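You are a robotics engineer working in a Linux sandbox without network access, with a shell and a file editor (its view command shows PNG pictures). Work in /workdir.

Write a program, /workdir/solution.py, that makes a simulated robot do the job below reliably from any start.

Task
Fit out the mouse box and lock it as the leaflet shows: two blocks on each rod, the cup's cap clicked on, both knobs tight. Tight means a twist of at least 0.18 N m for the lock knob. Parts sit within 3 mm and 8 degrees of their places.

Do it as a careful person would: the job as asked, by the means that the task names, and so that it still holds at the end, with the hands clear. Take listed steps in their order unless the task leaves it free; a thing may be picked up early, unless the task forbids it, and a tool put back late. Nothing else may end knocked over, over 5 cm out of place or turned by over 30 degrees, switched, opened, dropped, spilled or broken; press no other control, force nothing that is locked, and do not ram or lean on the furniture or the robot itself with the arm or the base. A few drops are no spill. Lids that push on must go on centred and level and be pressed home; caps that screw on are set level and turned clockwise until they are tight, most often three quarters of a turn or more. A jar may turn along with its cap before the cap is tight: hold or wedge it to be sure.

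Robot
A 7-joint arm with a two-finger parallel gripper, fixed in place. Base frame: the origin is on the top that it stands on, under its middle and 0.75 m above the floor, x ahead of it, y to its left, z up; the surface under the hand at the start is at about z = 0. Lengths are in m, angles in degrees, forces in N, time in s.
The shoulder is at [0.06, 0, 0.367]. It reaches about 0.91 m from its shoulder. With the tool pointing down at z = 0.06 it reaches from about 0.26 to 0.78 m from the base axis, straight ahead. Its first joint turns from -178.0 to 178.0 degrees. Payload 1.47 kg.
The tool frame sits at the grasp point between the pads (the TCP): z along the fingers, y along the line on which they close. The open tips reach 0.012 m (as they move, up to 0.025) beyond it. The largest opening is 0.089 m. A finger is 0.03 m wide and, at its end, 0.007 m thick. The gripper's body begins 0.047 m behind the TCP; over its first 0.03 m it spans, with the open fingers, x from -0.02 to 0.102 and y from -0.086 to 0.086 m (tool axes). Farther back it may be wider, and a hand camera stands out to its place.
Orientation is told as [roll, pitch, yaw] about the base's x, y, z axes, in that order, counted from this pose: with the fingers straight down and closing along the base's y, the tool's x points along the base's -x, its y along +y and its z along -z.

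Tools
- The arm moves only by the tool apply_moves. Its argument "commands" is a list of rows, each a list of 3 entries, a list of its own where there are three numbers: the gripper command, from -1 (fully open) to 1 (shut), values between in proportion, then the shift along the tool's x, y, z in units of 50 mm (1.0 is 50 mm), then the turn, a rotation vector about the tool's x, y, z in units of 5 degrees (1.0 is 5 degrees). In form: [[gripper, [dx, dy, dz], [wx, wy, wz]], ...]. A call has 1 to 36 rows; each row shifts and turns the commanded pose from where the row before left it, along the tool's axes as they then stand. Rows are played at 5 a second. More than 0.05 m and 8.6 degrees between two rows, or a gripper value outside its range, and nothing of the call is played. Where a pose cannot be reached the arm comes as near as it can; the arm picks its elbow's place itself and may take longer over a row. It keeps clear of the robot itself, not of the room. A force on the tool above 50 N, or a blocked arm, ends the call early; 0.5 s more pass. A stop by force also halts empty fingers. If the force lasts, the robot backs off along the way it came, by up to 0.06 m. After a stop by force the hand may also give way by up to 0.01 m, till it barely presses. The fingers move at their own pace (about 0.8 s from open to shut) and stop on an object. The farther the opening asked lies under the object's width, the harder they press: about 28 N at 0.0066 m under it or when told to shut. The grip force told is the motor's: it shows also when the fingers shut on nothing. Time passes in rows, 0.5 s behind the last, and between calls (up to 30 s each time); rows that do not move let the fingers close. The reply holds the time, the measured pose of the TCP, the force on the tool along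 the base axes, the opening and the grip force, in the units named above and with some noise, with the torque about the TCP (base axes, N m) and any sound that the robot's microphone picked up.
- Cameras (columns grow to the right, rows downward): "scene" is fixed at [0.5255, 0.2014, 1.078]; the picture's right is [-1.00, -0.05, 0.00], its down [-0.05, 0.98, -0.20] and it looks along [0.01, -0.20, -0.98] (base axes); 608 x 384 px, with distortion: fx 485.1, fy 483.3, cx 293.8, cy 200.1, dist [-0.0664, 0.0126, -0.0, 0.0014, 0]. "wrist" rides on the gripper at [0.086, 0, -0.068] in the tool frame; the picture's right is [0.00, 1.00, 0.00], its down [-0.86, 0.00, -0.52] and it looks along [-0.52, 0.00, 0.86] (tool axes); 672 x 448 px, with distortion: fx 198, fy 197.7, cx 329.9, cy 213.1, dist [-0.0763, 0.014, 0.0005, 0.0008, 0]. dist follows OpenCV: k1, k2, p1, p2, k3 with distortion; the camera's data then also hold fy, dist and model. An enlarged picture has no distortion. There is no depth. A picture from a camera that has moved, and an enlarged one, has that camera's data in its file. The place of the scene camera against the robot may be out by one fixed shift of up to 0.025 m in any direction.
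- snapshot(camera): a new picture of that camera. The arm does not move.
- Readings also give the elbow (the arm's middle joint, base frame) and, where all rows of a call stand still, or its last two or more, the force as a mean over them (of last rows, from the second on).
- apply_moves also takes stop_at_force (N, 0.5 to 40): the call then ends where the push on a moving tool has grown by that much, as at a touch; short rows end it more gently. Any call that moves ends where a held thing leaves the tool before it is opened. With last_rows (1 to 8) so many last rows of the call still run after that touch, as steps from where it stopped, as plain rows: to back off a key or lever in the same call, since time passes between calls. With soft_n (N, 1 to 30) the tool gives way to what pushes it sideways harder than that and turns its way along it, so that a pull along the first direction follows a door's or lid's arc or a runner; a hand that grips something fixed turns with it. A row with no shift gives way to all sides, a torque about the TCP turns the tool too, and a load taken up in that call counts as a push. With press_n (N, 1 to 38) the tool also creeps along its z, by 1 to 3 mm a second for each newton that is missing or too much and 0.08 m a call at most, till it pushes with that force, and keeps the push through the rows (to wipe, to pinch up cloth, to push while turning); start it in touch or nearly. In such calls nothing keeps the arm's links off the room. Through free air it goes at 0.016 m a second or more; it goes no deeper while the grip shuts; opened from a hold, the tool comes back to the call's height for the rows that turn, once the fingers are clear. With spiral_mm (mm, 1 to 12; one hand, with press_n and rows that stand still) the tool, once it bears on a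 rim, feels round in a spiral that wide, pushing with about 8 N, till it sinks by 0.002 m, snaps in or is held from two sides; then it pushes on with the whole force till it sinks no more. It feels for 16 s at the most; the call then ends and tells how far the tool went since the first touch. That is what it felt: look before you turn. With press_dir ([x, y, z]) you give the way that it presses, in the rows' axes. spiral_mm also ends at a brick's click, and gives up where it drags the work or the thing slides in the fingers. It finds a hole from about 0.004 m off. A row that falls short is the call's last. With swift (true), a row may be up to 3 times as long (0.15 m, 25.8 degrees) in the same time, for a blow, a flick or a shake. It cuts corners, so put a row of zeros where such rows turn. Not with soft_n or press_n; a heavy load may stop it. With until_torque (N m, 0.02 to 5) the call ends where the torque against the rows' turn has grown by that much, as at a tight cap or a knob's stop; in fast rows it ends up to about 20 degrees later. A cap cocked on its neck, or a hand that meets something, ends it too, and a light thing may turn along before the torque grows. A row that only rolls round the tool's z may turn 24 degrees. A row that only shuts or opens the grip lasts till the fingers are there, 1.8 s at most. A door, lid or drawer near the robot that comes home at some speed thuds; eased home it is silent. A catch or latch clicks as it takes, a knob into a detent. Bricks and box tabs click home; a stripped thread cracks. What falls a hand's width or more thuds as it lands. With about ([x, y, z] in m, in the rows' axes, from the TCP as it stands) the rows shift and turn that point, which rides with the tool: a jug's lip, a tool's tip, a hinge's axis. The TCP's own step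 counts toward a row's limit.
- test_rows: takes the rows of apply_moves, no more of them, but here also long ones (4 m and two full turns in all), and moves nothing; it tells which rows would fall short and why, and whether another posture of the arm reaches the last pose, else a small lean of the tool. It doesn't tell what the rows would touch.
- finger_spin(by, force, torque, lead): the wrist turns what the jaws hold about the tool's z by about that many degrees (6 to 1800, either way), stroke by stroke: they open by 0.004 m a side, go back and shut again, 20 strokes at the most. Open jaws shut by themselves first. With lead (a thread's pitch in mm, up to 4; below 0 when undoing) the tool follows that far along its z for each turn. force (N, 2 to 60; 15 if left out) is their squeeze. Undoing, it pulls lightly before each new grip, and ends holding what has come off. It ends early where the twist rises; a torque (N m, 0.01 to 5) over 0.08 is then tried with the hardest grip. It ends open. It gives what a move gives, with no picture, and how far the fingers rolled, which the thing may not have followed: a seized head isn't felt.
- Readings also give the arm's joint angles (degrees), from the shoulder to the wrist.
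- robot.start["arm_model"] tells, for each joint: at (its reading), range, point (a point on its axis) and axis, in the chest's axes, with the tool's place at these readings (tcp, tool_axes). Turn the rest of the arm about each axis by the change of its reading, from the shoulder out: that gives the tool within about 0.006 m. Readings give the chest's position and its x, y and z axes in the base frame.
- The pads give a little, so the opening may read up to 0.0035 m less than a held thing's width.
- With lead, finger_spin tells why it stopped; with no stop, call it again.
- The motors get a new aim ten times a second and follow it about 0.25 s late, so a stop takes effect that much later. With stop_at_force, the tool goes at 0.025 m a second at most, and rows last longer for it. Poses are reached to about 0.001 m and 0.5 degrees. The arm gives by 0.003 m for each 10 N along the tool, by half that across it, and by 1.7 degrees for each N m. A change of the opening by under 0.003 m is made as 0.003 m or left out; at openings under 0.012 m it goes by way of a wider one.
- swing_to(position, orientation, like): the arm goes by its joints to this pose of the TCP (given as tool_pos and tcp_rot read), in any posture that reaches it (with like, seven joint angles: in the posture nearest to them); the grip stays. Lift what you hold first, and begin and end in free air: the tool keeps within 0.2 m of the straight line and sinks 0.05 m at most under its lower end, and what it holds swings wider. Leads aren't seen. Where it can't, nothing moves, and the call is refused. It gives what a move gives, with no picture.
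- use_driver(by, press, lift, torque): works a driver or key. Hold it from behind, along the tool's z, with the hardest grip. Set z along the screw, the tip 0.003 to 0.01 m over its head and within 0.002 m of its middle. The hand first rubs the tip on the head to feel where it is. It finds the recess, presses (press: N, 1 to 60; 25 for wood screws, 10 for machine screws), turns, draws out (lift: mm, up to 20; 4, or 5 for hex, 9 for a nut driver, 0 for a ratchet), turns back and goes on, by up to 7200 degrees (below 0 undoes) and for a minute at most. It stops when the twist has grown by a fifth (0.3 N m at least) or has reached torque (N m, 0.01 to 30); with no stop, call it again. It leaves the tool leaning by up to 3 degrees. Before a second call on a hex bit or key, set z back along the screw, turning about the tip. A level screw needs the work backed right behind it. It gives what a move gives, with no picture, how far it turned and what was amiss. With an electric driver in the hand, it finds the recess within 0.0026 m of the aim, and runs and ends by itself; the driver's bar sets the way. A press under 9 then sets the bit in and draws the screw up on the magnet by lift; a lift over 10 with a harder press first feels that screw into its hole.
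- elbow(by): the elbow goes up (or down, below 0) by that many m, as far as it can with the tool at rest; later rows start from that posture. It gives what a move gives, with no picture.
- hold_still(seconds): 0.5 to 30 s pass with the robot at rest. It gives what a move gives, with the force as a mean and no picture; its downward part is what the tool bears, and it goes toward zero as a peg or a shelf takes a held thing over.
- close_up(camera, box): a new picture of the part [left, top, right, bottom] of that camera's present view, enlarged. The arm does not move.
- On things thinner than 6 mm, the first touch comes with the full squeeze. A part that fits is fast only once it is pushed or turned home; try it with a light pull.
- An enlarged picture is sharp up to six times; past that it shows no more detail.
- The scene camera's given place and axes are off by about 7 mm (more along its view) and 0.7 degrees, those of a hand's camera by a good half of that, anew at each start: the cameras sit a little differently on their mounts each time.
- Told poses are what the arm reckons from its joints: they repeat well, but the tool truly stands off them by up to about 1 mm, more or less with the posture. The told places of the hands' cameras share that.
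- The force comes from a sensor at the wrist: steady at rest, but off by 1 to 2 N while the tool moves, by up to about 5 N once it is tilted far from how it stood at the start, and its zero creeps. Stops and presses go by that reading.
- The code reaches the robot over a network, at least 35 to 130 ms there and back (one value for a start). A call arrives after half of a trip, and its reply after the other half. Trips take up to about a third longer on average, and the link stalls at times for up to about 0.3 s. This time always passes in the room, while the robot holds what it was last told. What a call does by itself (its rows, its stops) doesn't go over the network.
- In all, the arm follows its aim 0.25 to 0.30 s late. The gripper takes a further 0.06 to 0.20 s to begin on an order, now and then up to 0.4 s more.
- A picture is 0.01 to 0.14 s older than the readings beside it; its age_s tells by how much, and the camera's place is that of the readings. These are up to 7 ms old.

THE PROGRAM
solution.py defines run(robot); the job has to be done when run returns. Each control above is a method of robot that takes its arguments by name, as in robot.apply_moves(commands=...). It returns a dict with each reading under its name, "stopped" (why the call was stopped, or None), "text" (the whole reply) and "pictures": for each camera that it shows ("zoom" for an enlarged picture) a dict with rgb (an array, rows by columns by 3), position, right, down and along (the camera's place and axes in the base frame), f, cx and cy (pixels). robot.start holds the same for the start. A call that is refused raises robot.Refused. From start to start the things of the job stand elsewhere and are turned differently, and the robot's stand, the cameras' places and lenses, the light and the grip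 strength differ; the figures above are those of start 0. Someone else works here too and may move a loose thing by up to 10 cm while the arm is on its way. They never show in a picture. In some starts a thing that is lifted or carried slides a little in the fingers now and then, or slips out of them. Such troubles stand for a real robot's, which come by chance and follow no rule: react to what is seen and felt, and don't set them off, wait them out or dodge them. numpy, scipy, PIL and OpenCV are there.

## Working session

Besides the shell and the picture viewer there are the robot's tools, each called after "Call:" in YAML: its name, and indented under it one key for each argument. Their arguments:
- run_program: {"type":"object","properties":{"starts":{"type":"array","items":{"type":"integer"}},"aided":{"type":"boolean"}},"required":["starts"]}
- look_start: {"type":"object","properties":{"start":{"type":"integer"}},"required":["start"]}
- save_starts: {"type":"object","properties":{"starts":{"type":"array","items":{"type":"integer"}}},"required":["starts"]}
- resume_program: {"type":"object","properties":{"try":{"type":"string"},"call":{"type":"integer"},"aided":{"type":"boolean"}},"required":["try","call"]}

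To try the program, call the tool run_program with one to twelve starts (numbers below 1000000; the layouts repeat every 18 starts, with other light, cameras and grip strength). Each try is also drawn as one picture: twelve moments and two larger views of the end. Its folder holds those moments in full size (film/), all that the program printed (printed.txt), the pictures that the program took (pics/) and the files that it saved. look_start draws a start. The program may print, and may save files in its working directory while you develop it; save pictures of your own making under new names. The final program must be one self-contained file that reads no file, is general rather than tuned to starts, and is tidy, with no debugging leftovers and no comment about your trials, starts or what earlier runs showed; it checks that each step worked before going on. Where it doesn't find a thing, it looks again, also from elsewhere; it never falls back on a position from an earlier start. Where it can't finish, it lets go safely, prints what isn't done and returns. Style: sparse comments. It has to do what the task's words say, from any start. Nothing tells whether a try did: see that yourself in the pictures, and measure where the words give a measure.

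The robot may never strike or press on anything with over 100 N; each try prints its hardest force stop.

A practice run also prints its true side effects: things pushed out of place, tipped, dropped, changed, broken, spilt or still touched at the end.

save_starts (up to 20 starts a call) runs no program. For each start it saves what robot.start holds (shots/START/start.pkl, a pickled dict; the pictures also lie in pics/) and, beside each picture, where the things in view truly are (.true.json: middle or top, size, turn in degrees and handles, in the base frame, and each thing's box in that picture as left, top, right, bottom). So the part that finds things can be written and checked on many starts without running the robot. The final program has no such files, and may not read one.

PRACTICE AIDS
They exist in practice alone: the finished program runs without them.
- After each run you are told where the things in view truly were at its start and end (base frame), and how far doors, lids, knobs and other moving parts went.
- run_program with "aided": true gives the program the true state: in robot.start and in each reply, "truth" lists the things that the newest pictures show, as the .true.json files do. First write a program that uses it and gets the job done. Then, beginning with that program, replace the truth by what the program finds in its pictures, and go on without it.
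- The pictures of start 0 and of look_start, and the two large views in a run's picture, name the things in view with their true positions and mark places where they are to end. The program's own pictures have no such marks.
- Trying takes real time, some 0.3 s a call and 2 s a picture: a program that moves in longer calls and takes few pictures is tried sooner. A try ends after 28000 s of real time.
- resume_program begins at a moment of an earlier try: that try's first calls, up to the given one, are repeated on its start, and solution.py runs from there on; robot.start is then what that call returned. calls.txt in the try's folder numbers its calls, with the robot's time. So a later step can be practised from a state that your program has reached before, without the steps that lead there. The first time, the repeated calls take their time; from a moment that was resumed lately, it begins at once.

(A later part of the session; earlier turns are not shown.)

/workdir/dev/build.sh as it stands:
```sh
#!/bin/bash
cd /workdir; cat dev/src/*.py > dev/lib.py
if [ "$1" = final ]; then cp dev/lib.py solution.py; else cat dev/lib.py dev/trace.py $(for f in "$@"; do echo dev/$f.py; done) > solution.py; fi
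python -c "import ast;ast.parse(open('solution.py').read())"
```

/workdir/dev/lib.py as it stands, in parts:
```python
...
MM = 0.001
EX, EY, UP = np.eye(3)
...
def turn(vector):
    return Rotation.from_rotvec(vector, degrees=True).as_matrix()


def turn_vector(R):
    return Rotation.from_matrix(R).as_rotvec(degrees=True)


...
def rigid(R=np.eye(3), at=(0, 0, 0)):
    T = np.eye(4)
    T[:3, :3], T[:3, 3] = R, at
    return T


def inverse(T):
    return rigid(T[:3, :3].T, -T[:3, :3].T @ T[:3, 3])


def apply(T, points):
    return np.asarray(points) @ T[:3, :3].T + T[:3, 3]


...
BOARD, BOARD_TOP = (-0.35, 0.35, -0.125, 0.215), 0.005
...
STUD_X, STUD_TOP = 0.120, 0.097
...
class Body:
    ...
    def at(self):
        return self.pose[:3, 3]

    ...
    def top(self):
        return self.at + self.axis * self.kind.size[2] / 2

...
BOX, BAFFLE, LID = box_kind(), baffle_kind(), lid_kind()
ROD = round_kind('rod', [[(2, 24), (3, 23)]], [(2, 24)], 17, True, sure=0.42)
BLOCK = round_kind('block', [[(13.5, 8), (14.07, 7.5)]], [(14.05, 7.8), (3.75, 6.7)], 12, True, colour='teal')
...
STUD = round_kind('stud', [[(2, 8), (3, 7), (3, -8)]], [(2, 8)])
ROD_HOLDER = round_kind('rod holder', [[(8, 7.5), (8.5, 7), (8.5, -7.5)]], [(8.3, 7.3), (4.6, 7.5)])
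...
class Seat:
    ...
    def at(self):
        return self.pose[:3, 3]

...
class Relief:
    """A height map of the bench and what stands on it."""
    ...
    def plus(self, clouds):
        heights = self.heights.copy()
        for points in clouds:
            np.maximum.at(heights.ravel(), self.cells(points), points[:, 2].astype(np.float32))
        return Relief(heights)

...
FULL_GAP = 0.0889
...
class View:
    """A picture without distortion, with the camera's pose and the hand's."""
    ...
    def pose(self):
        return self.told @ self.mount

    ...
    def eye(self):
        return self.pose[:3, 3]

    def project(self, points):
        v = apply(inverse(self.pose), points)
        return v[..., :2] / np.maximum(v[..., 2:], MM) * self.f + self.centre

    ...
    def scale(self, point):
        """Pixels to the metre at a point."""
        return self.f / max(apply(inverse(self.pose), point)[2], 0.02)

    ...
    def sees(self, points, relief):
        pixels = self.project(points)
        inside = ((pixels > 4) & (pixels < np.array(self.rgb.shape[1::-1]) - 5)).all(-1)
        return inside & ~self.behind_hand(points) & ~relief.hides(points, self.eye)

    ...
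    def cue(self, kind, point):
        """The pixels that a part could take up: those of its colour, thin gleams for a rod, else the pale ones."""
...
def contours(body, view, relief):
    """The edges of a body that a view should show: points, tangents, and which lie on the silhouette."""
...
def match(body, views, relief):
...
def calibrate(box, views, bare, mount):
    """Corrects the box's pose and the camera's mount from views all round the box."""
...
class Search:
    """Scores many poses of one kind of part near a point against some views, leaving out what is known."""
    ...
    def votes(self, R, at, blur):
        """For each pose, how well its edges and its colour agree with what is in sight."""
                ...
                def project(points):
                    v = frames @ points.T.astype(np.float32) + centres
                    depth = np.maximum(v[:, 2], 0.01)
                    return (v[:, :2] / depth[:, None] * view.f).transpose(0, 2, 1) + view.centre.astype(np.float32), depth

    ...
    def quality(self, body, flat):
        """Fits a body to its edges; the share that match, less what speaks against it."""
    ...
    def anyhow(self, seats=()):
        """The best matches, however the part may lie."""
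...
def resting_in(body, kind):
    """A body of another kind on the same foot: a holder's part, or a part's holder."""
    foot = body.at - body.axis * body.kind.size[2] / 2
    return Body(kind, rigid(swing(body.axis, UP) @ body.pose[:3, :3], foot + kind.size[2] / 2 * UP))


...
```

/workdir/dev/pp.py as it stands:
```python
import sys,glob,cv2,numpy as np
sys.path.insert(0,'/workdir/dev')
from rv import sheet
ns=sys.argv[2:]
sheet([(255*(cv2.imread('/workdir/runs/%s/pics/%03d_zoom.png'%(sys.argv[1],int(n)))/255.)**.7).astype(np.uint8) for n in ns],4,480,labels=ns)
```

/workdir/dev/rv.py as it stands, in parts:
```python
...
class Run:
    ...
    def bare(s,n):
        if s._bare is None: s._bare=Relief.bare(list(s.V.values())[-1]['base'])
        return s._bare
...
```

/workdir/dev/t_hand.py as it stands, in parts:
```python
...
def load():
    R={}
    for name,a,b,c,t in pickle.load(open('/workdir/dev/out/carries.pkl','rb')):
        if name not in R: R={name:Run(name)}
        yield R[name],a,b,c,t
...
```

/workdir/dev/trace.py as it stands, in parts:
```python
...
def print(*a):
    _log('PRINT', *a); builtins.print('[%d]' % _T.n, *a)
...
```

View /workdir/dev/out/a.png

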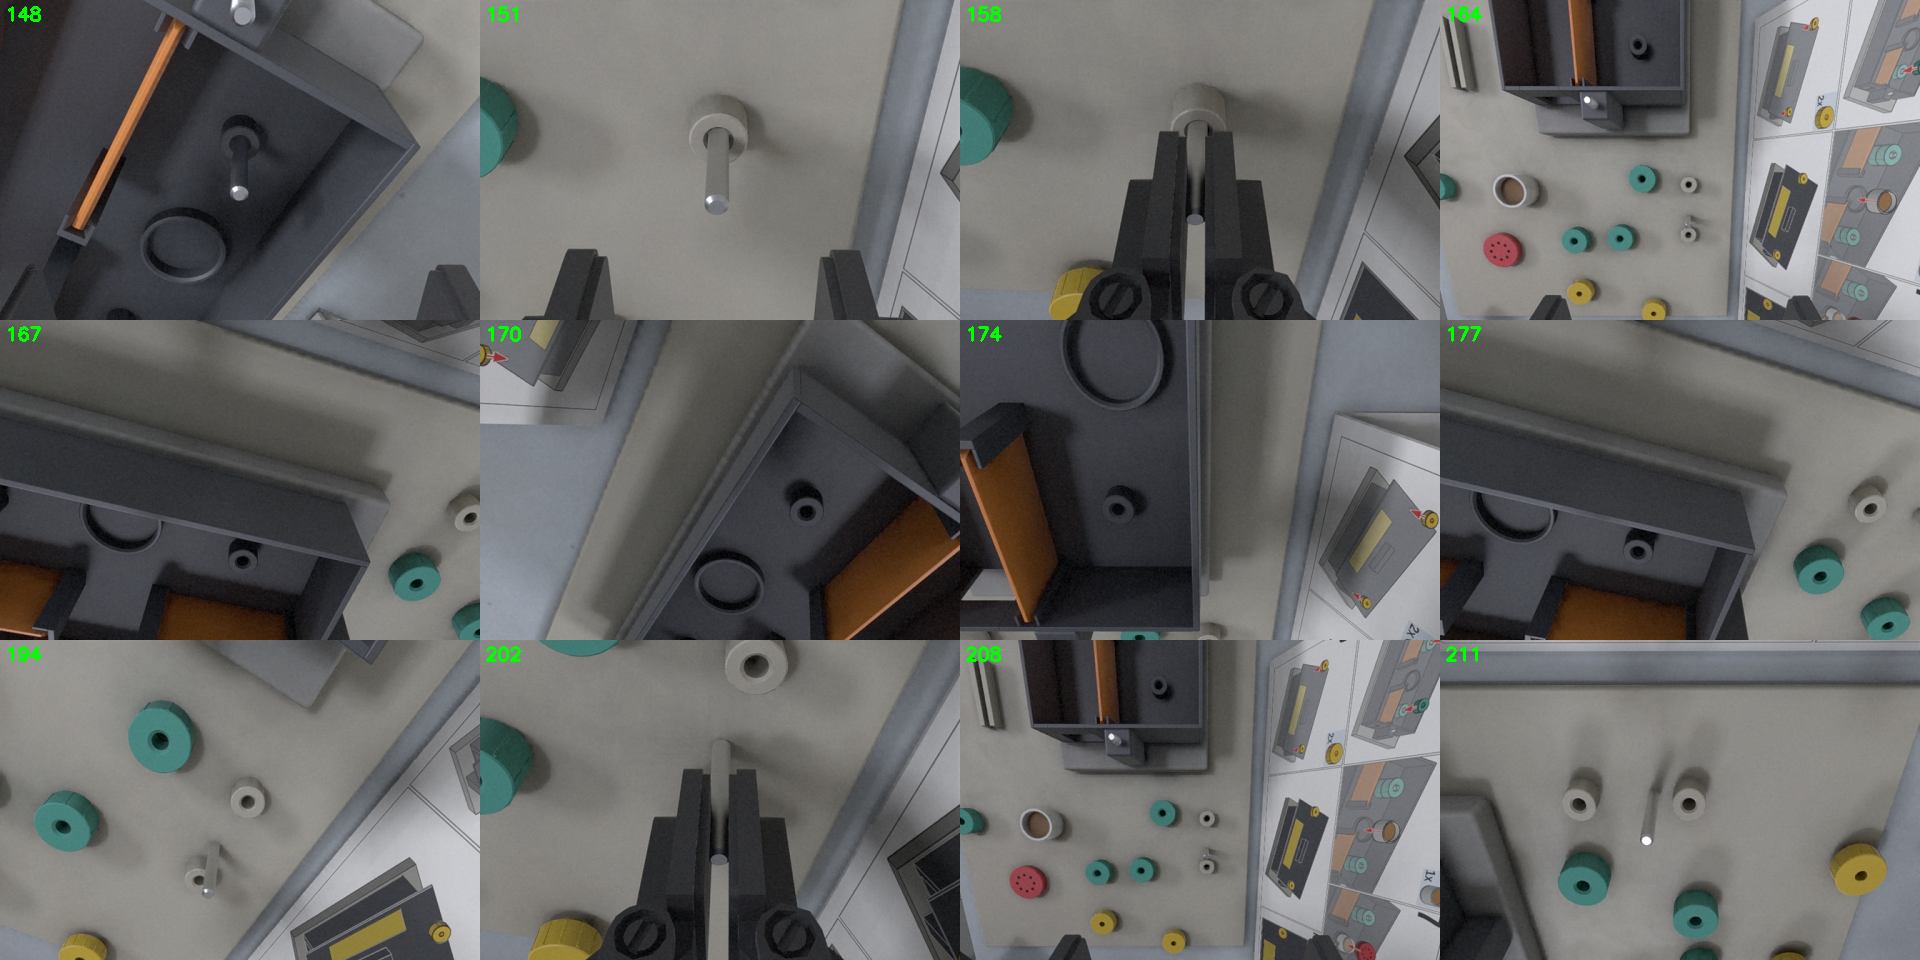

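```bash
cd /workdir && dev/build.sh && python dev/pp.py 039_start360005 200 206 209 212 216 219 222 227 230 233 237 240
```

```text
(no output)
```

Call:
run_program:
  starts: [90009,360005]
  aided: true

```text
start 90009: the program ran to its end; ended at 874 s after 413 calls; force stops 0; side effects: none; picture: runs/040_start90009/film.png
truly, at the start (base frame, m): baffle middle [0.433, 0.454, 0.03], turned -135.0 degrees; bait rod middle [0.417, 0.12, 0.029], turned -135.0 degrees; bait block middle [0.387, 0.159, 0.013], turned -127.0 degrees; bait block middle [0.223, 0.31, 0.013], turned 39.0 degrees; baffle middle [0.345, 0.366, 0.03], turned -135.0 degrees; bait rod middle [0.378, 0.081, 0.029], turned -135.0 degrees; bait block middle [0.322, 0.132, 0.013], turned -168.0 degrees; bait block middle [0.284, 0.166, 0.013], turned -135.0 degrees; lure cup middle [0.284, 0.245, 0.018], turned 138.0 degrees; box lid middle [0.662, 0.546, 0.017], turned -50.0 degrees; lock knob middle [0.281, 0.042, 0.014], turned -37.0 degrees; lock knob middle [0.239, 0.122, 0.014], turned -135.0 degrees; vented cap middle [0.212, 0.219, 0.01], turned -135.0 degrees
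truly, at the end (base frame, m): box lid middle [0.495, 0.304, 0.093], turned -135.0 degrees; lock knob middle [0.58, 0.389, 0.093], turned -96.0 degrees; lock knob middle [0.41, 0.219, 0.093], turned -178.0 degrees; mouse box middle [0.495, 0.304, 0.051], turned -135.0 degrees; mouse box kit board middle [0.463, 0.336, 0.01], turned -135.0 degrees; leaflet middle [0.491, -0.032, 0.133], turned -135.0 degrees; blue cold water paddle middle [0.776, 0.14, 0.2], turned to -0.0 degrees (shut 0.0, open 20.0); old toothbrush middle [0.191, -0.064, 0.008], turned -131.0 degrees
truly, parts that move: blue cold water paddle turns from 0 (shut) to 20 (open) degrees: -0 at the start, -0 to -0 on the way, -0 at the end
[265] the cap slipped out
[413] The box is fitted out and locked.
calls 413 pics 79 cpu 49 rss 336

start 360005: the program ran to its end; ended at 898 s after 436 calls; force stops 0; side effects: none; picture: runs/040_start360005/film.png
truly, at the start (base frame, m): baffle middle [0.433, 0.454, 0.03], turned -135.0 degrees; bait rod middle [0.417, 0.12, 0.029], turned -135.0 degrees; bait block middle [0.378, 0.186, 0.013], turned -9.0 degrees; bait block middle [0.234, 0.296, 0.013], turned 177.0 degrees; baffle middle [0.345, 0.366, 0.03], turned -135.0 degrees; bait rod middle [0.378, 0.081, 0.029], turned -135.0 degrees; bait block middle [0.327, 0.122, 0.013], turned -135.0 degrees; bait block middle [0.298, 0.17, 0.013], turned -77.0 degrees; lure cup middle [0.269, 0.254, 0.018], turned -115.0 degrees; box lid middle [0.678, 0.477, 0.017], turned -44.0 degrees; lock knob middle [0.269, 0.037, 0.014], turned -95.0 degrees; lock knob middle [0.239, 0.122, 0.014], turned -135.0 degrees; vented cap middle [0.222, 0.191, 0.01], turned -59.0 degrees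; mouse box kit board middle [0.463, 0.336, 0.01], turned -135.0 degrees; mouse box middle [0.495, 0.304, 0.051], turned -135.0 degrees; leaflet middle [0.491, -0.032, 0.133], turned -135.0 degrees
truly, at the end (base frame, m): box lid middle [0.496, 0.305, 0.093], turned -135.0 degrees; lock knob middle [0.41, 0.219, 0.093], turned -101.0 degrees; lock knob middle [0.58, 0.389, 0.093], turned -89.0 degrees; mouse box middle [0.495, 0.304, 0.051], turned -135.0 degrees; mouse box kit board middle [0.463, 0.336, 0.01], turned -135.0 degrees; leaflet middle [0.491, -0.032, 0.133], turned -135.0 degrees; blue cold water paddle middle [0.776, 0.14, 0.2], turned to -0.0 degrees (shut 0.0, open 20.0); old toothbrush middle [0.191, -0.064, 0.008], turned -131.0 degrees; red hot water paddle middle [0.852, 0.21, 0.2], turned to -0.0 degrees (shut 0.0, open 20.0)
truly, parts that move: blue cold water paddle turns from 0 (shut) to 20 (open) degrees: -0 at the start, -0 to -0 on the way, -0 at the end; red hot water paddle turns from 0 (shut) to 20 (open) degrees: -0 at the start, -0 to -0 on the way, -0 at the end; spray bottle trigger turns from 0 (shut) to 20 (open) degrees: -0 at the start, -0 to -0 on the way, -0 at the end
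[261] the cap was not between the fingers
[320] the lid slipped out
[436] The box is fitted out and locked.
calls 436 pics 83 cpu 54 rss 342
```

View /workdir/dev/out/a.png

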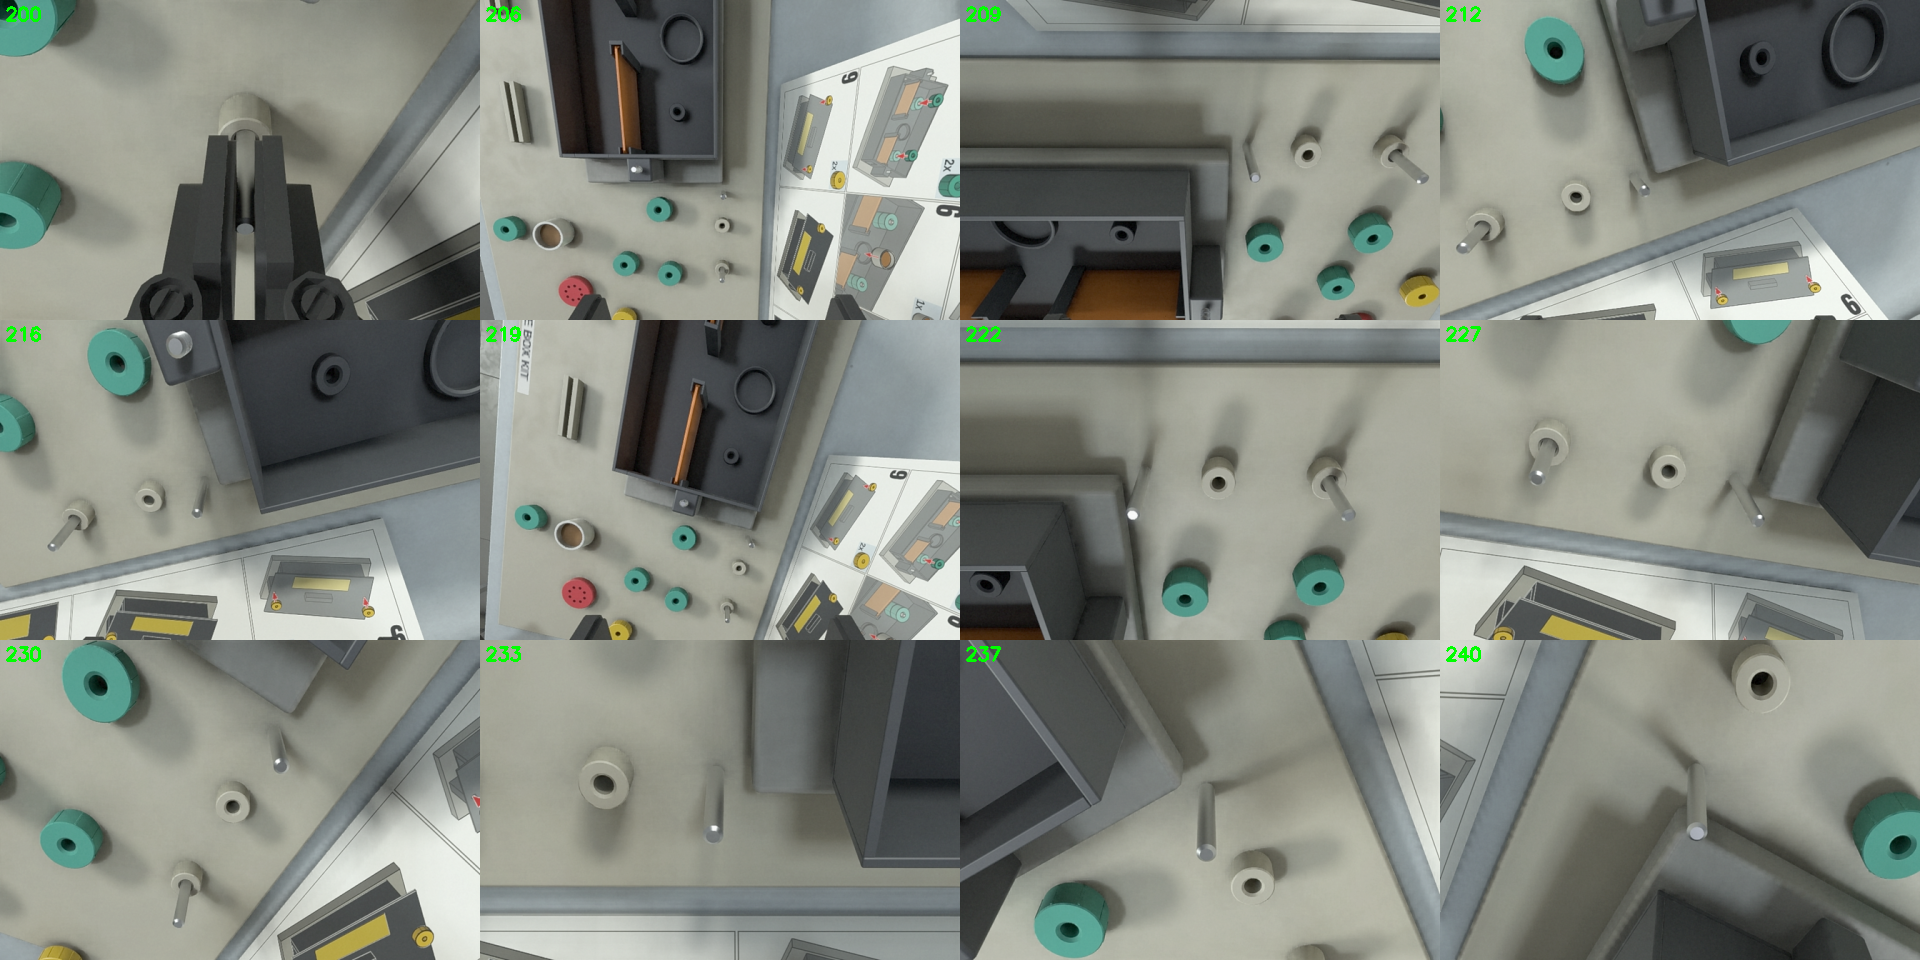

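```bash
cd /workdir && cat dev/res.py; echo ----; cat dev/x1.py; echo ----; cat dev/drop.py; echo ----; cat dev/drop2.py; echo ---; sed -n '/^class Relief/,/^def /p' dev/src/20_models.py | head -75; cat runs/039_start90009/pics/211_zoom.json | tr -d ' \n' | cut -c1-700
```

```text
# ======== resume harness (development only)
def _restore(robot, run, n):
    V = {v['n']: v for v in pickle.load(open('/workdir/runs/%s/views.pkl' % run, 'rb'))}; m = V[max(k for k in V if k <= n)]
    p = _Proxy(robot); p.start = pickle.load(open('/workdir/shots/%s/start.pkl' % run.split('start')[1], 'rb')); j = Job(p); _T.f = open('log.txt', 'w')
    j.arm.base = m['base']; j.arm.mount[:] = m['mount']; j.box.pose = m['box']; j.bare = Relief.bare(m['base']); j.surveyed = True
    K = {k.name: k for k in (BAFFLE, ROD, BLOCK, CUP, CAP, KNOB, LID, STUD, ROD_HOLDER, BAFFLE_HOLDER)}
    b = [Body(K[k], q.copy()) for k, q, h in m['parts'] if not h]
    j.parts = [x for x in b if x.kind not in (STUD, ROD_HOLDER, BAFFLE_HOLDER)]; j.fixtures = [x for x in b if x not in j.parts]
    j.arm.reading = p.hold_still(seconds=0.5); j.arm.opening = j.arm.gap
    return j
def _true(j, name, near):
    t = j.robot._r.snapshot(camera='wrist')['truth']; t = t['things'] if isinstance(t, dict) else t
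    c = [(apply(j.arm.base, x['centre']), x) for x in t if x['name'] == name]
    return min(c, key=lambda c: apart(c[0], near)) if c else (near, {})
----
def run(robot):
    j = _restore(robot, '031_start52', 181); _T.cap = 200
    _open = Job.open_seats
    Job.open_seats = lambda s: [x for x in _open(s) if x.kind is BAFFLE]
    try:
        j.recover(Lost('lost', BAFFLE, np.array([-.0035, .0648, .15])))
        j.work()
    except Exception: builtins.print(traceback.format_exc()[-700:])
----


# ======== drop injector (development only)
_DROP = dict(baffle=0.5, rod=0.7, block=0.3, cup=0.6, cap=0.6, lid=0.3, knob=0.5)
_T.cap = 1700; _T.rng = None; _T.done = set(); _T.skip = set()
def _key(seat): return seat.kind.name, int(round(seat.at[0] / 0.06)), int(round(seat.at[2] / 0.016 - 0.2)) * (seat.kind is BLOCK)
def _inject(fn, n, k):
    if 'go' not in [f.name for f in traceback.extract_stack()[-7:]] or not _T.job.held: return fn(**k)
    rows = k['commands']; f = _T.drop; _T.drop = None
    i = int(f * len(rows)); o = float(np.clip(1 - 2 * (_T.job.width + 0.016) / FULL_GAP, -1, 1)); z = [[0, 0, 0], [0, 0, 0]]
    rows = rows[:i] + [[o, *r[1:]] for r in (rows[i:] + [[0, *z]] * 3)[:3]] + [[1.0, *z]] * 4
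    _log('INJECT', _T.job.held.kind.name, '%.2f' % f); builtins.print('[%d] INJECT %s %.2f' % (_T.n, _T.job.held.kind.name, f))
    if len(rows) > 36: fn(commands=rows[:-8]); _T.n += 1; rows = rows[-8:]
    r = fn(commands=rows); r['stopped'] = 'left the tool'; return r
_deliver = Job.deliver
def _dl(s, plan):
    if _T.rng is None: _T.rng = np.random.default_rng(int(s.robot.start['pictures']['wrist']['rgb'].astype(np.int64).sum()))
    key = _key(plan.seat)
    if s.on_box(plan.seat) and key not in _T.done:
        _T.done.add(key)
        if _T.rng.random() < _DROP.get(plan.part.kind.name, 0): _T.drop = float(max(_T.rng.uniform(0.05, 1), _T.rng.uniform(-0.5, 1)))
    return _deliver(s, plan)
Job.deliver = _dl
_open = Job.open_seats
Job.open_seats = lambda s: [seat for seat in _open(s) if _key(seat) not in _T.skip]
def _work(self):
    self.find_box(); self.survey()
    last, steps = None, 0
    while (seats := self.open_seats()):
        steps = steps + 1 if last == _key(seats[0]) else 1; last = _key(seats[0]); ok = steps < 12
        if ok:
            try: self.step(seats[0])
            except (Trouble, self.robot.Refused) as trouble: ok = self.recover(trouble)
        if not ok:
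            print('GIVEN UP', last); _T.skip.add(last)
            if last[0] in ('rod', 'block'): _T.skip |= {_key(s) for s in self.seats() if s.kind is BLOCK and _key(s)[1] == last[1]}
            if last[0] == 'cup': _T.skip.add(('cap', 0, 0))
            if last[0] == 'lid' or self.held: return
            self.checked = True
Job.work = _work
----

_DROP = dict(baffle=0.8, rod=1.0)
_T.cap = 900
_open2 = Job.open_seats
Job.open_seats = lambda s: [seat for seat in _open2(s) if seat.kind in (BAFFLE, ROD)]
_inj0 = _inject
def _inject(fn, n, k):
    if 'go' in [f.name for f in traceback.extract_stack()[-6:]] and _T.job.held:
        _T.drop = min(0.98, (_T.rng.integers(1, 12) + 0.1) / len(k['commands']))
    else: return fn(**k)
    return _inj0(fn, n, k)
---
class Relief:
    """A height map of the bench and what stands on it."""
    LOW, SHAPE = np.array([-0.7, -0.45]), (1250, 900)

    def __init__(self, heights):
        self.heights = heights
        self.widened = {0: heights}

    @classmethod
    def level(cls, height):
        return cls(np.full(cls.SHAPE, height, np.float32))

    @classmethod
    def bare(cls, base):
        """Table and board, the robot's stand, and a bank for all that stands behind the board."""
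        x, y = (np.float32(cells * MM + low) for cells, low in zip(np.ogrid[:cls.SHAPE[0], :cls.SHAPE[1]], cls.LOW))
        sx, sy = (a * x + b * y + c for a, b, _, c in inverse(base)[:2])
        heights = BOARD_TOP * ((x > BOARD[0]) & (x < BOARD[1]) & (y > BOARD[2]) & (y < BOARD[3]))
        heights = np.maximum(heights, np.clip((BOARD[2] - 0.011 - y) * 2, 0, 0.28))
        heights = np.maximum(heights, 0.1 * ((abs(sx) < 0.14) & (sy > -0.13) & (sy < 0.215)))
        return cls(heights.astype(np.float32))

    def cells(self, points):
        i = ((points[..., 0] - self.LOW[0]) / MM + 0.5).astype(int).clip(0, self.SHAPE[0] - 1)
        j = ((points[..., 1] - self.LOW[1]) / MM + 0.5).astype(int).clip(0, self.SHAPE[1] - 1)
        return i * self.SHAPE[1] + j

    def plus(self, clouds):
        heights = self.heights.copy()
        for points in clouds:
            np.maximum.at(heights.ravel(), self.cells(points), points[:, 2].astype(np.float32))
        return Relief(heights)

    def under(self, points, margin=0):
        """The greatest height within so many mm of each point."""
        if margin not in self.widened:
            self.widened[margin] = cv2.dilate(self.heights, np.ones((2 * margin + 1,) * 2, np.uint8))
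        return self.widened[margin].ravel()[self.cells(points)]

    def shortfall(self, points, margin=0):
        """How far a set of points has to rise to be clear."""
        return (self.under(points, margin) - points[..., 2]).max(-1)

    def hides(self, points, eye):
        rays = points[:, None] + unit(eye - points)[:, None] * np.arange(0.004, 0.12, 0.0015)[:, None]
        return self.shortfall(rays) > 1.2 * MM


# ---------------------------------------------------------------- the hand

FULL_GAP = 0.0889
FINGER = np.array([  # half width, inner and outer face from the pad, start and end behind the tip
    [16, 0, 7, 0, 38], [9, 0, 12.5, 8, 40], [15, 3, 17, 38, 65], [12, 17, 24, 44, 65], [12, 24, 31, 51, 70],
    [7, 31, 51, 56, 85]]) * MM
PALM = np.array([[(-28, -51, -90), (28, 51, -47)], [(-54, -48, -135), (38, 48, -78)], [(-48, -48, -300), (48, 48, -135)]]) * MM
CAMERA_HOUSING = np.array([(61, -18, -108), (112, 18, -58)]) * MM


def tip_reach(gap):
{"position":[0.4377,0.0256,0.2039],"right":[-0.7118,-0.7024,0.0012],"down":[-0.5436,0.5521,0.6321],"along":[-0.4447,0.4493,-0.7748],"f":554.3,"cx":347.2,"cy":375.4,"age_s":0.04}
```

```bash
cd /workdir && sed -n '/^class View/,/^def borders/p' dev/src/30_vision.py | head -120; grep -n "^def calibrate" -A22 dev/src/30_vision.py; cat dev/pic.py; sed -n '/^def round_kind/,/^def /p' dev/src/20_models.py | head -50
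```

```text
class View:
    """A picture without distortion, with the camera's pose and the hand's."""

    def __init__(self, picture, base, mount=np.eye(4), tool=None, gap=FULL_GAP, held=None):
        self.rgb = np.asarray(picture['rgb'], np.float32)
        self.f, self.centre = picture['f'], np.array([picture['cx'], picture['cy']])
        axes = Rotation.from_matrix(np.c_[picture['right'], picture['down'], picture['along']]).as_matrix()
        self.told = base @ rigid(axes, picture['position'])
        self.mount, self.tool, self.gap, self.held = mount, tool, gap, held
        self.channels = {}

    @property
    def pose(self):
        return self.told @ self.mount

    @property
    def eye(self):
        return self.pose[:3, 3]

    def project(self, points):
        v = apply(inverse(self.pose), points)
        return v[..., :2] / np.maximum(v[..., 2:], MM) * self.f + self.centre

    def rays(self, pixels):
        pixels = np.asarray(pixels, float)
        return np.concatenate([(pixels - self.centre) / self.f, np.ones_like(pixels[..., :1])], -1) @ self.pose[:3, :3].T

    def on_level(self, pixels, z):
        rays = self.rays(pixels)
        return self.eye + rays * (z - self.eye[2]) / np.minimum(rays[..., 2:], -0.05)

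    def scale(self, point):
        """Pixels to the metre at a point."""
        return self.f / max(apply(inverse(self.pose), point)[2], 0.02)

    def behind_hand(self, points):
        to_tool, gap = inverse(self.tool), self.gap
        if self.held:
            to_tool, gap = moved(to_tool, -apply(to_tool, self.held.at) * EY), gap - 1.5 * MM
        return hand_hides(apply(to_tool, points), apply(to_tool, self.eye), gap)

    def sees(self, points, relief):
        pixels = self.project(points)
        inside = ((pixels > 4) & (pixels < np.array(self.rgb.shape[1::-1]) - 5)).all(-1)
        return inside & ~self.behind_hand(points) & ~relief.hides(points, self.eye)

    def cover(self, bodies):
        """The pixels that some bodies take up."""
        mask = np.zeros(self.rgb.shape[:2], np.float32)
        for body in bodies:
            border = cv2.convexHull(self.project(body.hull).clip(-1e4, 1e4).astype(np.int32))
            cv2.fillConvexPoly(mask, border, 1)
            cv2.polylines(mask, [border], True, 1, 2 + int(2 * MM * self.scale(body.at)))
        return mask

    def clear(self):
        """The pixels that the hand leaves free."""
        height, width = self.rgb.shape[:2]
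        pixels = grid(np.linspace(0, height, 56), np.linspace(0, width, 84))[:, ::-1]
        free = ~self.behind_hand(self.eye + self.rays(pixels)).reshape(56, 84)
        free = cv2.resize(cv2.erode(free.astype(np.float32), None), (width, height))
        return np.pad(free[2:-2, 2:-2], 2)

    def depths(self, relief):
        """How far along the camera's axis each pixel's ray gets before it meets the relief."""
        height, width = self.rgb.shape[:2]
        rows, columns = np.arange(1.5, height, 4), np.arange(1.5, width, 4)
        rays = self.rays(grid(rows, columns)[:, ::-1])
        depths = (np.arange(0.1, -0.004, -0.002) - self.eye[2]) / np.minimum(rays[:, 2:], -0.05)
        points = self.eye + rays[:, None] * depths[..., None]
        first = (relief.under(points) > points[..., 2]).argmax(1)
        return cv2.resize(np.float32(depths[np.arange(len(rays)), first]).reshape(len(rows), -1), (width, height))

    def cue(self, kind, point):
        """The pixels that a part could take up: those of its colour, thin gleams for a rod, else the pale ones."""
        def brush(width):
            return cv2.getStructuringElement(cv2.MORPH_ELLIPSE, (int(width * self.scale(point)) | 1,) * 2)

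        grey = self.channel('grey')
        if kind.colour:
            return self.masks[kind.colour]
        if kind is ROD:
            gleam, tinge = (cv2.morphologyEx(image, cv2.MORPH_TOPHAT, brush(0.009)) for image in (grey, self.channel('steel')))
            return cv2.dilate(np.float32((gleam > 0.2) | (tinge > 0.055)), brush(0.003))
        pale = (grey > np.percentile(grey, 75) - 0.4) * (1 - np.max(list(self.masks.values()), 0))
        return cv2.morphologyEx(np.float32(pale), cv2.MORPH_CLOSE, brush(0.032))

    def channel(self, name):
        if name not in self.channels:
            rgb = cv2.GaussianBlur(self.rgb, (0, 0), 0.9)
            if name in TINTS:
                self.channels[name] = rgb @ np.float32(TINTS[name]) / (rgb.mean(2) + 40)
            else:
                self.channels[name] = np.log(rgb.mean(2) + 10)
        return self.channels[name]

    def masks(self):
        logs = np.log(cv2.GaussianBlur(self.rgb, (0, 0), 1.0) + 10)
        rg, gb = logs[..., 0] - logs[..., 1], logs[..., 1] - logs[..., 2]
        masks = {'teal': (rg < -0.33) & (gb < 0.33) & (gb > -0.1), 'red': rg - gb > 0.5,
                 'yellow': (gb > 0.55) & (rg < 0.3 * gb + 0.02) & (rg > -0.1),
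                 'orange': (rg > 0.33) & (gb > 0.38) & (rg > 0.42 * gb)}
        return {colour: np.float32(mask) for colour, mask in masks.items()}

    def grain(self):
        """Edge directions as doubled angles, of nearly the same weight for weak and strong edges."""
        logs = np.log(cv2.GaussianBlur(self.rgb, (0, 0), 1.2) + 10)
        gx, gy = cv2.Sobel(logs, -1, 1, 0), cv2.Sobel(logs, -1, 0, 1)
        xx, yy, xy = (gx * gx).mean(2), (gy * gy).mean(2), (gx * gy).mean(2)
        return np.dstack([xx - yy, 2 * xy]) / (xx + yy + 6 * np.median(xx + yy) + 1e-4)[..., None]

    def blurred_grain(self, blur, point):
        return cv2.GaussianBlur(self.grain, (0, 0), float(np.clip(blur * self.scale(point), 0.5, 20)))


def sample(image, pixels):
    flat = np.asarray(pixels, np.float32).reshape(-1, 2)
333:def calibrate(box, views, bare, mount):
334-    """Corrects the box's pose and the camera's mount from views all round the box."""
335-    sightings = []
336-    for view in views:
337-        seen = Body(BOX, box.pose)
338-        if home_in(seen, [view], bare, (20, 20, 20), range(-4, 5, 2)) > 0.4:
339-            sightings.append((view.told, inverse(view.pose) @ seen.pose))
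340-    if len(sightings) < 3:
341-        return 0
342-    corners = grid([-0.1, 0.1], [-0.06, 0.06], [0.07])
343-
344-    def poses(x):
345-        return rigid(turn(x[3:6]), x[:3] * MM), moved(box.pose, x[6:9] * MM, turn(x[9] * UP))
346-
347-    def misses(x):
348-        seat, place = poses(x)
349-        gaps = [apply(told @ seat @ seen, corners) - apply(place, corners) for told, seen in sightings]
350-        return np.r_[np.ravel(gaps) / (0.7 * MM), x[:3] / (4, 4, 8), x[3:6] / 0.6]
351-
352-    mount[:], box.pose = poses(least_squares(misses, np.zeros(10), loss='soft_l1').x)
353-    return fit(box, views, bare.plus([box.cloud]), 3, (0.1, 0.1, 1), (1.2, 0.8, 0.5, 0.5), mount)
354-
import json,cv2,numpy as np
def load(path):
    path=path[:-4] if path.endswith('.png') else path
    d=json.load(open(path+'.json'))
    for k in ('position','right','down','along','dist'):
        if k in d: d[k]=np.array(d[k])
    d['rgb']=cv2.imread(path+'.png')[:,:,::-1].copy()
    return d
def round_kind(name, profiles, rings, bite=0, either_way_up=False, **more):
    """profiles: radius and height (mm) of the corners of each convex piece; rings: those of the circles on its faces."""
    profiles, rings = [np.array(profile) * MM for profile in profiles], np.array(rings) * MM
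    if either_way_up:
        profiles, rings = [np.vstack([profile, profile * [1, -1]]) for profile in profiles], np.vstack([rings, rings * [1, -1]])
    (r, h), cloud = abs(np.vstack(profiles)).max(0), []
    for radius, heights in ((profile[:, 0].max(), profile[:, 1]) for profile in profiles):
        cloud += [circle(0, 0, z, radius, int(radius * 9000))[:, :3] for z in span(heights.min(), heights.max(), 0.7 * MM)]
        cloud += [disc(0, 0, z, radius) for z in (heights.min(), heights.max())]
    pieces = tuple(np.vstack([circle(0, 0, z, radius)[:, :3] for radius, z in profile]) for profile in profiles)
    marks = np.vstack([circle(0, 0, z, radius, max(28, 12 + int(2 * radius / MM))) for radius, z in rings])
    wall = profiles[0][profiles[0][:, 0] == r, 1]
    step = (3 * np.pi * r + 2 * np.ptp(wall)) / 36
    near, far = (circle(0, 0, z, r, int(2 * np.pi * r / step))[:, :6] for z in (wall.max(), wall.min()))
    sides = grid([-r, r], [0], span(wall.min(), wall.max(), step), [0], [0], [1])
    sketch = np.pad(np.vstack([near, far[far[:, 1] > 0], sides]), ((0, 0), (0, 1)), constant_values=1)
    core = np.vstack([np.eye(3), -np.eye(3)]) * [r, r, h] * 0.7
    if h > 3 * r:  # a slender thing's sides must not run on past its ends
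        beyond = h + np.array([4, 8, 12]) * MM
        sketch = np.vstack([sketch, grid([-r, r], [0], np.r_[beyond, -beyond], [0], [0], [1], [-1.5])])
        core = np.outer(np.linspace(-0.85, 0.85, 7), h * UP)
    face = 0.7 * profiles[-1][:, 0].max()
    pitches = range(-90, 91, 10) if either_way_up else range(-180, 180, 10)
    pinches = (Pinch(np.eye(3), 2 * r, (0, wall.min(), wall.max()), bite * MM, pitches),
               *(Pinch(turn(s * EX), 2 * h, (face, -face, face), r, range(1)) for s in (90, -90)))
    return Kind(name, 2 * np.array([r, r, h]), np.vstack(cloud), pieces, marks, sketch, core, pinches=pinches,
                round=True, either_way_up=either_way_up, **more)


def baffle_kind():
```

```bash
cd /workdir && export OMP_NUM_THREADS=1 OPENBLAS_NUM_THREADS=1 && cat > dev/off.py <<'EOF'
import sys; sys.path.insert(0,'/workdir/dev')
from rv import *
CAM=rigid(Rotation.from_matrix(np.c_[[0,1,0],[-.86,0,-.52],[-.52,0,.86]]).as_matrix(),(.086,0,-.068))
class Off:
    """state of a try without tracer, rebuilt from its pictures"""
    def __init__(s,d,box,yaw):
        s.d='/workdir/runs/'+d; s.ns=sorted(int(f.split('/')[-1][:3]) for f in glob.glob(s.d+'/pics/*_zoom.png'))
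        s.base=inverse(rigid(turn((yaw+180)*UP),(*box,0))); s.mount=np.eye(4); s.box=Body(BOX,np.eye(4)); s.bare=Relief.bare(s.base)
        q=calibrate(s.box,[s.view(n) for n in s.ns[2:8]],s.bare,s.mount)
        bench=rigid(turn(turn_vector(s.box.pose[:3,:3])*UP),s.box.at); s.base,s.box.pose=inverse(bench)@s.base,inverse(bench)@s.box.pose
        s.bare=Relief.bare(s.base); print('calibrated',q,s.mount[:3,3]*1e3)
        s.studs=[Body(STUD,rigid(at=(k*STUD_X,0,STUD_TOP-STUD.size[2]/2))) for k in (1,-1)]
    def view(s,n,gap=FULL_GAP):
        p=pic.load('%s/pics/%03d_zoom.png'%(s.d,n)); v=View(p,s.base,s.mount,None,gap); v.tool=v.told@inverse(CAM); return v
    def body(s,kind,xy,z=None): return Body(kind,rigid(at=np.r_[apply(s.base,np.r_[xy,0])[:2],BOARD_TOP+kind.size[2]/2 if z is None else z]))
    def relief(s,bodies): return s.bare.plus([s.box.cloud]+[b.cloud for b in bodies])
def setup(which):
    if which==1:
        o=Off('039_start90009',(.495,.304),-135); blocks=[(.387,.159),(.223,.31),(.322,.132),(.284,.166)]; rod=o.body(ROD,(.391,.095)); rest=[o.body(ROD,(.562,.329),.055)]
    else:
        o=Off('039_start360005',(.495,.304),-135); blocks=[(.378,.186),(.234,.296),(.327,.122),(.298,.17)]; rod=o.body(ROD,(.445,.146)); rest=[o.body(ROD,(.378,.081))]
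    known=o.studs+[o.body(BLOCK,b) for b in blocks]+[o.body(ROD_HOLDER,b) for b in ((.417,.12),(.378,.081))]+rest
    return o,known,rod
def show(found,rod): return '; '.join('%.2f %s t%.0f%s'%(q,(b.at*1e3).round(),b.tilt,' *'*int(np.linalg.norm(b.at-rod.at)<.004)) for q,b in found[:5])
EOF
cat > /tmp/v.py <<'EOF'
import sys; sys.path.insert(0,'/workdir/dev')
from off import *
for which,sets in ((1,[(164,),(164,188,191,194),(208,),(208,211,214,218),(208,221,224,228)]),(2,[(206,),(206,209,212,216),(219,),(219,222,227,230),(219,233,237,240)])):
    o,known,rod=setup(which); print('rod',rod.at*1e3)
    for ns in sets:
        views=[o.view(n) for n in ns]
        for ph in (0,1):
            k=known+[resting_in(rod,ROD_HOLDER)]*ph; rel=o.relief(k)
            S=Search(ROD,views,rel,k,rod.at*[1,1,0]+.015*UP,.045 if len(ns)>1 else .14)
            b=Body(ROD,rod.pose); q=S.quality(b,True); sh=match(b,views,rel); e=S.votes(b.pose[None,:3,:3],b.at[None],.6*MM)[:,0]
            print(ns,'phantom' if ph else '       ','true q %.2f share %.2f votes %s n %s |'%(q,sh,e,[len(contours(b,v,rel)[0]) for v in views]),show(S.anyhow(),rod))
EOF
python /tmp/v.py
```

```text
calibrated 0.8224829674489024 [ 2.81 -1.26 -2.96]
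rod [-220.48  -75.04   29.  ]
(164,)         true q 0.12 share 0.40 votes [0.09 0.39] n [118] | 0.47 [-183.  -70.   44.] t0; 0.47 [-85. -71.  52.] t0; 0.40 [-328. -141.    9.] t90; 0.34 [-342. -141.    9.] t90; 0.23 [-330. -137.   27.] t24
(164,) phantom true q 0.27 share 0.37 votes [0.22 0.16] n [87] | 0.47 [-183.  -70.   44.] t0; 0.47 [-85. -71.  52.] t0; 0.40 [-328. -141.    9.] t90; 0.34 [-342. -141.    9.] t90; 0.23 [-330. -137.   27.] t24
(164, 188, 191, 194)         true q 0.68 share 0.68 votes [0.37 0.35] n [118, 109, 109, 106] | 0.67 [-221.  -75.   29.] t0 *; 0.27 [-226.  -77.   29.] t13; 0.27 [-226.  -77.   29.] t13; 0.09 [-181.  -80.   29.] t0; 0.09 [-236.  -81.   29.] t0
(164, 188, 191, 194) phantom true q 0.68 share 0.68 votes [0.39 0.41] n [87, 83, 82, 80] | 0.69 [-221.  -75.   29.] t0 *; 0.35 [-227.  -77.   29.] t14; 0.32 [-227.  -77.   29.] t14; 0.18 [-221.  -75.   44.] t0; 0.09 [-181.  -80.   29.] t0
(208,)         true q 0.10 share 0.34 votes [0.09 0.46] n [118] | 0.49 [-340. -137.   29.] t12; 0.47 [-237.  -81.   29.] t0; 0.47 [-335. -137.   30.] t13; 0.41 [-183.  -70.   44.] t0; 0.33 [-341. -141.    9.] t90
(208,) phantom true q 0.00 share 0.30 votes [-0.07  0.6 ] n [86] | 0.49 [-340. -137.   29.] t12; 0.47 [-237.  -81.   29.] t0; 0.47 [-335. -137.   30.] t13; 0.41 [-183.  -70.   44.] t0; 0.33 [-341. -141.    9.] t90
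(208, 211, 214, 218)         true q 0.67 share 0.67 votes [0.4  0.25] n [118, 108, 108, 111] | 0.69 [-221.  -75.   29.] t0 *; 0.14 [-202. -137.   14.] t63; 0.06 [-234.  -80.   29.] t0; 0.02 [-185.  -70.   29.] t0; 0.00 [-185.  -70.   44.] t0
(208, 211, 214, 218) phantom true q 0.67 share 0.67 votes [0.4  0.29] n [86, 82, 82, 84] | 0.26 [-221.  -75.   44.] t0; 0.13 [-201. -142.    7.] t84; 0.06 [-234.  -80.   29.] t0; 0.03 [-217. -141.    8.] t81; 0.03 [-217. -141.    8.] t81
(208, 221, 224, 228)         true q 0.72 share 0.72 votes [0.42 0.24] n [118, 0, 83, 107] | 0.71 [-221.  -75.   29.] t0 *; 0.42 [-226.  -80.   30.] t17; 0.21 [-237.  -81.   29.] t0; 0.21 [-225.  -78.   26.] t19; 0.17 [-232.  -80.   44.] t0
(208, 221, 224, 228) phantom true q 0.69 share 0.69 votes [0.46 0.28] n [86, 0, 58, 81] | 0.45 [-226.  -80.   30.] t17; 0.44 [-226.  -80.   30.] t17; 0.33 [-221.  -75.   44.] t0; 0.20 [-237.  -81.   29.] t0; 0.17 [-232.  -80.   44.] t0
calibrated 0.8071969696969697 [ 1.08 -0.56 -1.69]
rod [-147.66  -76.35   29.  ]
(206,)         true q 0.41 share 0.53 votes [0.23 0.76] n [118] | 0.71 [-210. -165.   71.] t40; 0.53 [-82.  28.  32.] t64; 0.44 [-179.  -79.   29.] t0; 0.18 [-79.  29.  30.] t67; -0.06 [-204. -160.   86.] t23
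(206,) phantom true q 0.28 share 0.42 votes [0.2  0.78] n [84] | 0.71 [-210. -165.   71.] t40; 0.53 [-82.  28.  32.] t64; 0.44 [-179.  -79.   29.] t0; 0.18 [-79.  29.  30.] t67; -0.06 [-204. -160.   86.] t23
(206, 209, 212, 216)         true q 0.51 share 0.51 votes [0.31 0.49] n [118, 108, 118, 108] | 0.51 [-147.  -76.   29.] t0 *; -0.01 [-111.  -48.   31.] t90; -0.02 [-111.  -48.   31.] t90; -0.33 [-108.  -23.   67.] t23; -0.98 [-108.  -12.   71.] t37
(206, 209, 212, 216) phantom true q 0.55 share 0.55 votes [0.36 0.55] n [83, 82, 88, 82] | 0.20 [-147.  -76.   44.] t0; -0.01 [-111.  -48.   31.] t90; -0.02 [-111.  -48.   31.] t90; -0.33 [-108.  -23.   67.] t23; -1.11 [-108.  -19.   73.] t28
(219,)         true q 0.00 share 0.39 votes [-0.01  0.37] n [118] | 0.44 [-86.  19.  41.] t41; 0.44 [-78.  21.  34.] t90; 0.42 [-94.  18.  34.] t90; 0.42 [-48.  21.  34.] t90; 0.40 [-84.  21.  33.] t58
(219,) phantom true q 0.00 share 0.33 votes [-0.02  0.4 ] n [87] | 0.44 [-86.  19.  41.] t41; 0.44 [-78.  21.  34.] t90; 0.42 [-94.  18.  34.] t90; 0.42 [-48.  21.  34.] t90; 0.40 [-84.  21.  33.] t58
(219, 222, 227, 230)         true q 0.55 share 0.63 votes [0.26 0.24] n [118, 108, 107, 115] | 0.39 [-144.  -77.   29.] t0 *; -0.10 [-111.  -44.   31.] t90; -0.47 [-108.  -45.  108.] t19; -3.59 [-106.  -40.   89.] t41; -3.98 [-107.  -39.   91.] t48
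(219, 222, 227, 230) phantom true q 0.62 share 0.65 votes [0.29 0.27] n [87, 81, 81, 87] | -0.05 [-137.  -52.    8.] t90; -0.13 [-136.  -49.    8.] t90; -0.47 [-108.  -45.  108.] t19; -3.59 [-106.  -40.   89.] t41; -3.98 [-107.  -39.   91.] t48
(219, 233, 237, 240)         true q 0.62 share 0.67 votes [0.28 0.35] n [118, 109, 108, 109] | 0.62 [-102.  -77.   33.] t41; 0.50 [-93. -75.  25.] t59; 0.24 [-100.  -74.   21.] t71; 0.23 [-145.  -78.   29.] t0 *; 0.10 [-87. -76.  28.] t72
(219, 233, 237, 240) phantom true q 0.59 share 0.59 votes [0.31 0.42] n [87, 83, 81, 83] | 0.68 [-100.  -76.   27.] t57; 0.66 [-94. -77.  32.] t50; 0.57 [-94. -77.  32.] t50; 0.23 [-96. -74.  22.] t71; 0.10 [-87. -76.  28.] t72
```

```bash
cd /workdir && export OMP_NUM_THREADS=1 OPENBLAS_NUM_THREADS=1 && cat > /tmp/v.py <<'EOF'
import sys; sys.path.insert(0,'/workdir/dev')
from off import *
rows=[]
for which,n0 in ((1,164),(2,206)):
    o,known,rod=setup(which); rel=o.relief(known); ims=[]; cues=[]
    for n in o.ns:
        if n<n0 or n==202: continue
        v=o.view(n); top=rod.top
        if not v.sees(top[None],rel)[0] or len(ims)>=16: continue
        u=v.project(top); r=int(.012*v.scale(top))
        c=cv2.getRectSubPix(v.rgb,(2*r,2*r),tuple(map(float,u))); c=cv2.resize(c,(120,120),interpolation=cv2.INTER_CUBIC).clip(0,255)
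        c=(255*(c[:,:,::-1]/255)**.7).astype(np.uint8).copy(); cv2.putText(c,str(n),(2,12),0,.4,(0,255,0),1); ims.append(c)
        m=cv2.getRectSubPix(v.cue(ROD,top),(2*r,2*r),tuple(map(float,u))); cues.append(np.dstack([cv2.resize(m,(120,120))*255]*3).astype(np.uint8))
    pad=[ims[0]*0]*(16-len(ims)); rows+=[np.hstack(ims+pad),np.hstack(cues+pad)]
cv2.imwrite('/workdir/dev/out/a.png',np.vstack(rows))
EOF
python /tmp/v.py
```

```text
calibrated 0.8224829674489024 [ 2.81 -1.26 -2.96]
calibrated 0.8071969696969697 [ 1.08 -0.56 -1.69]
```

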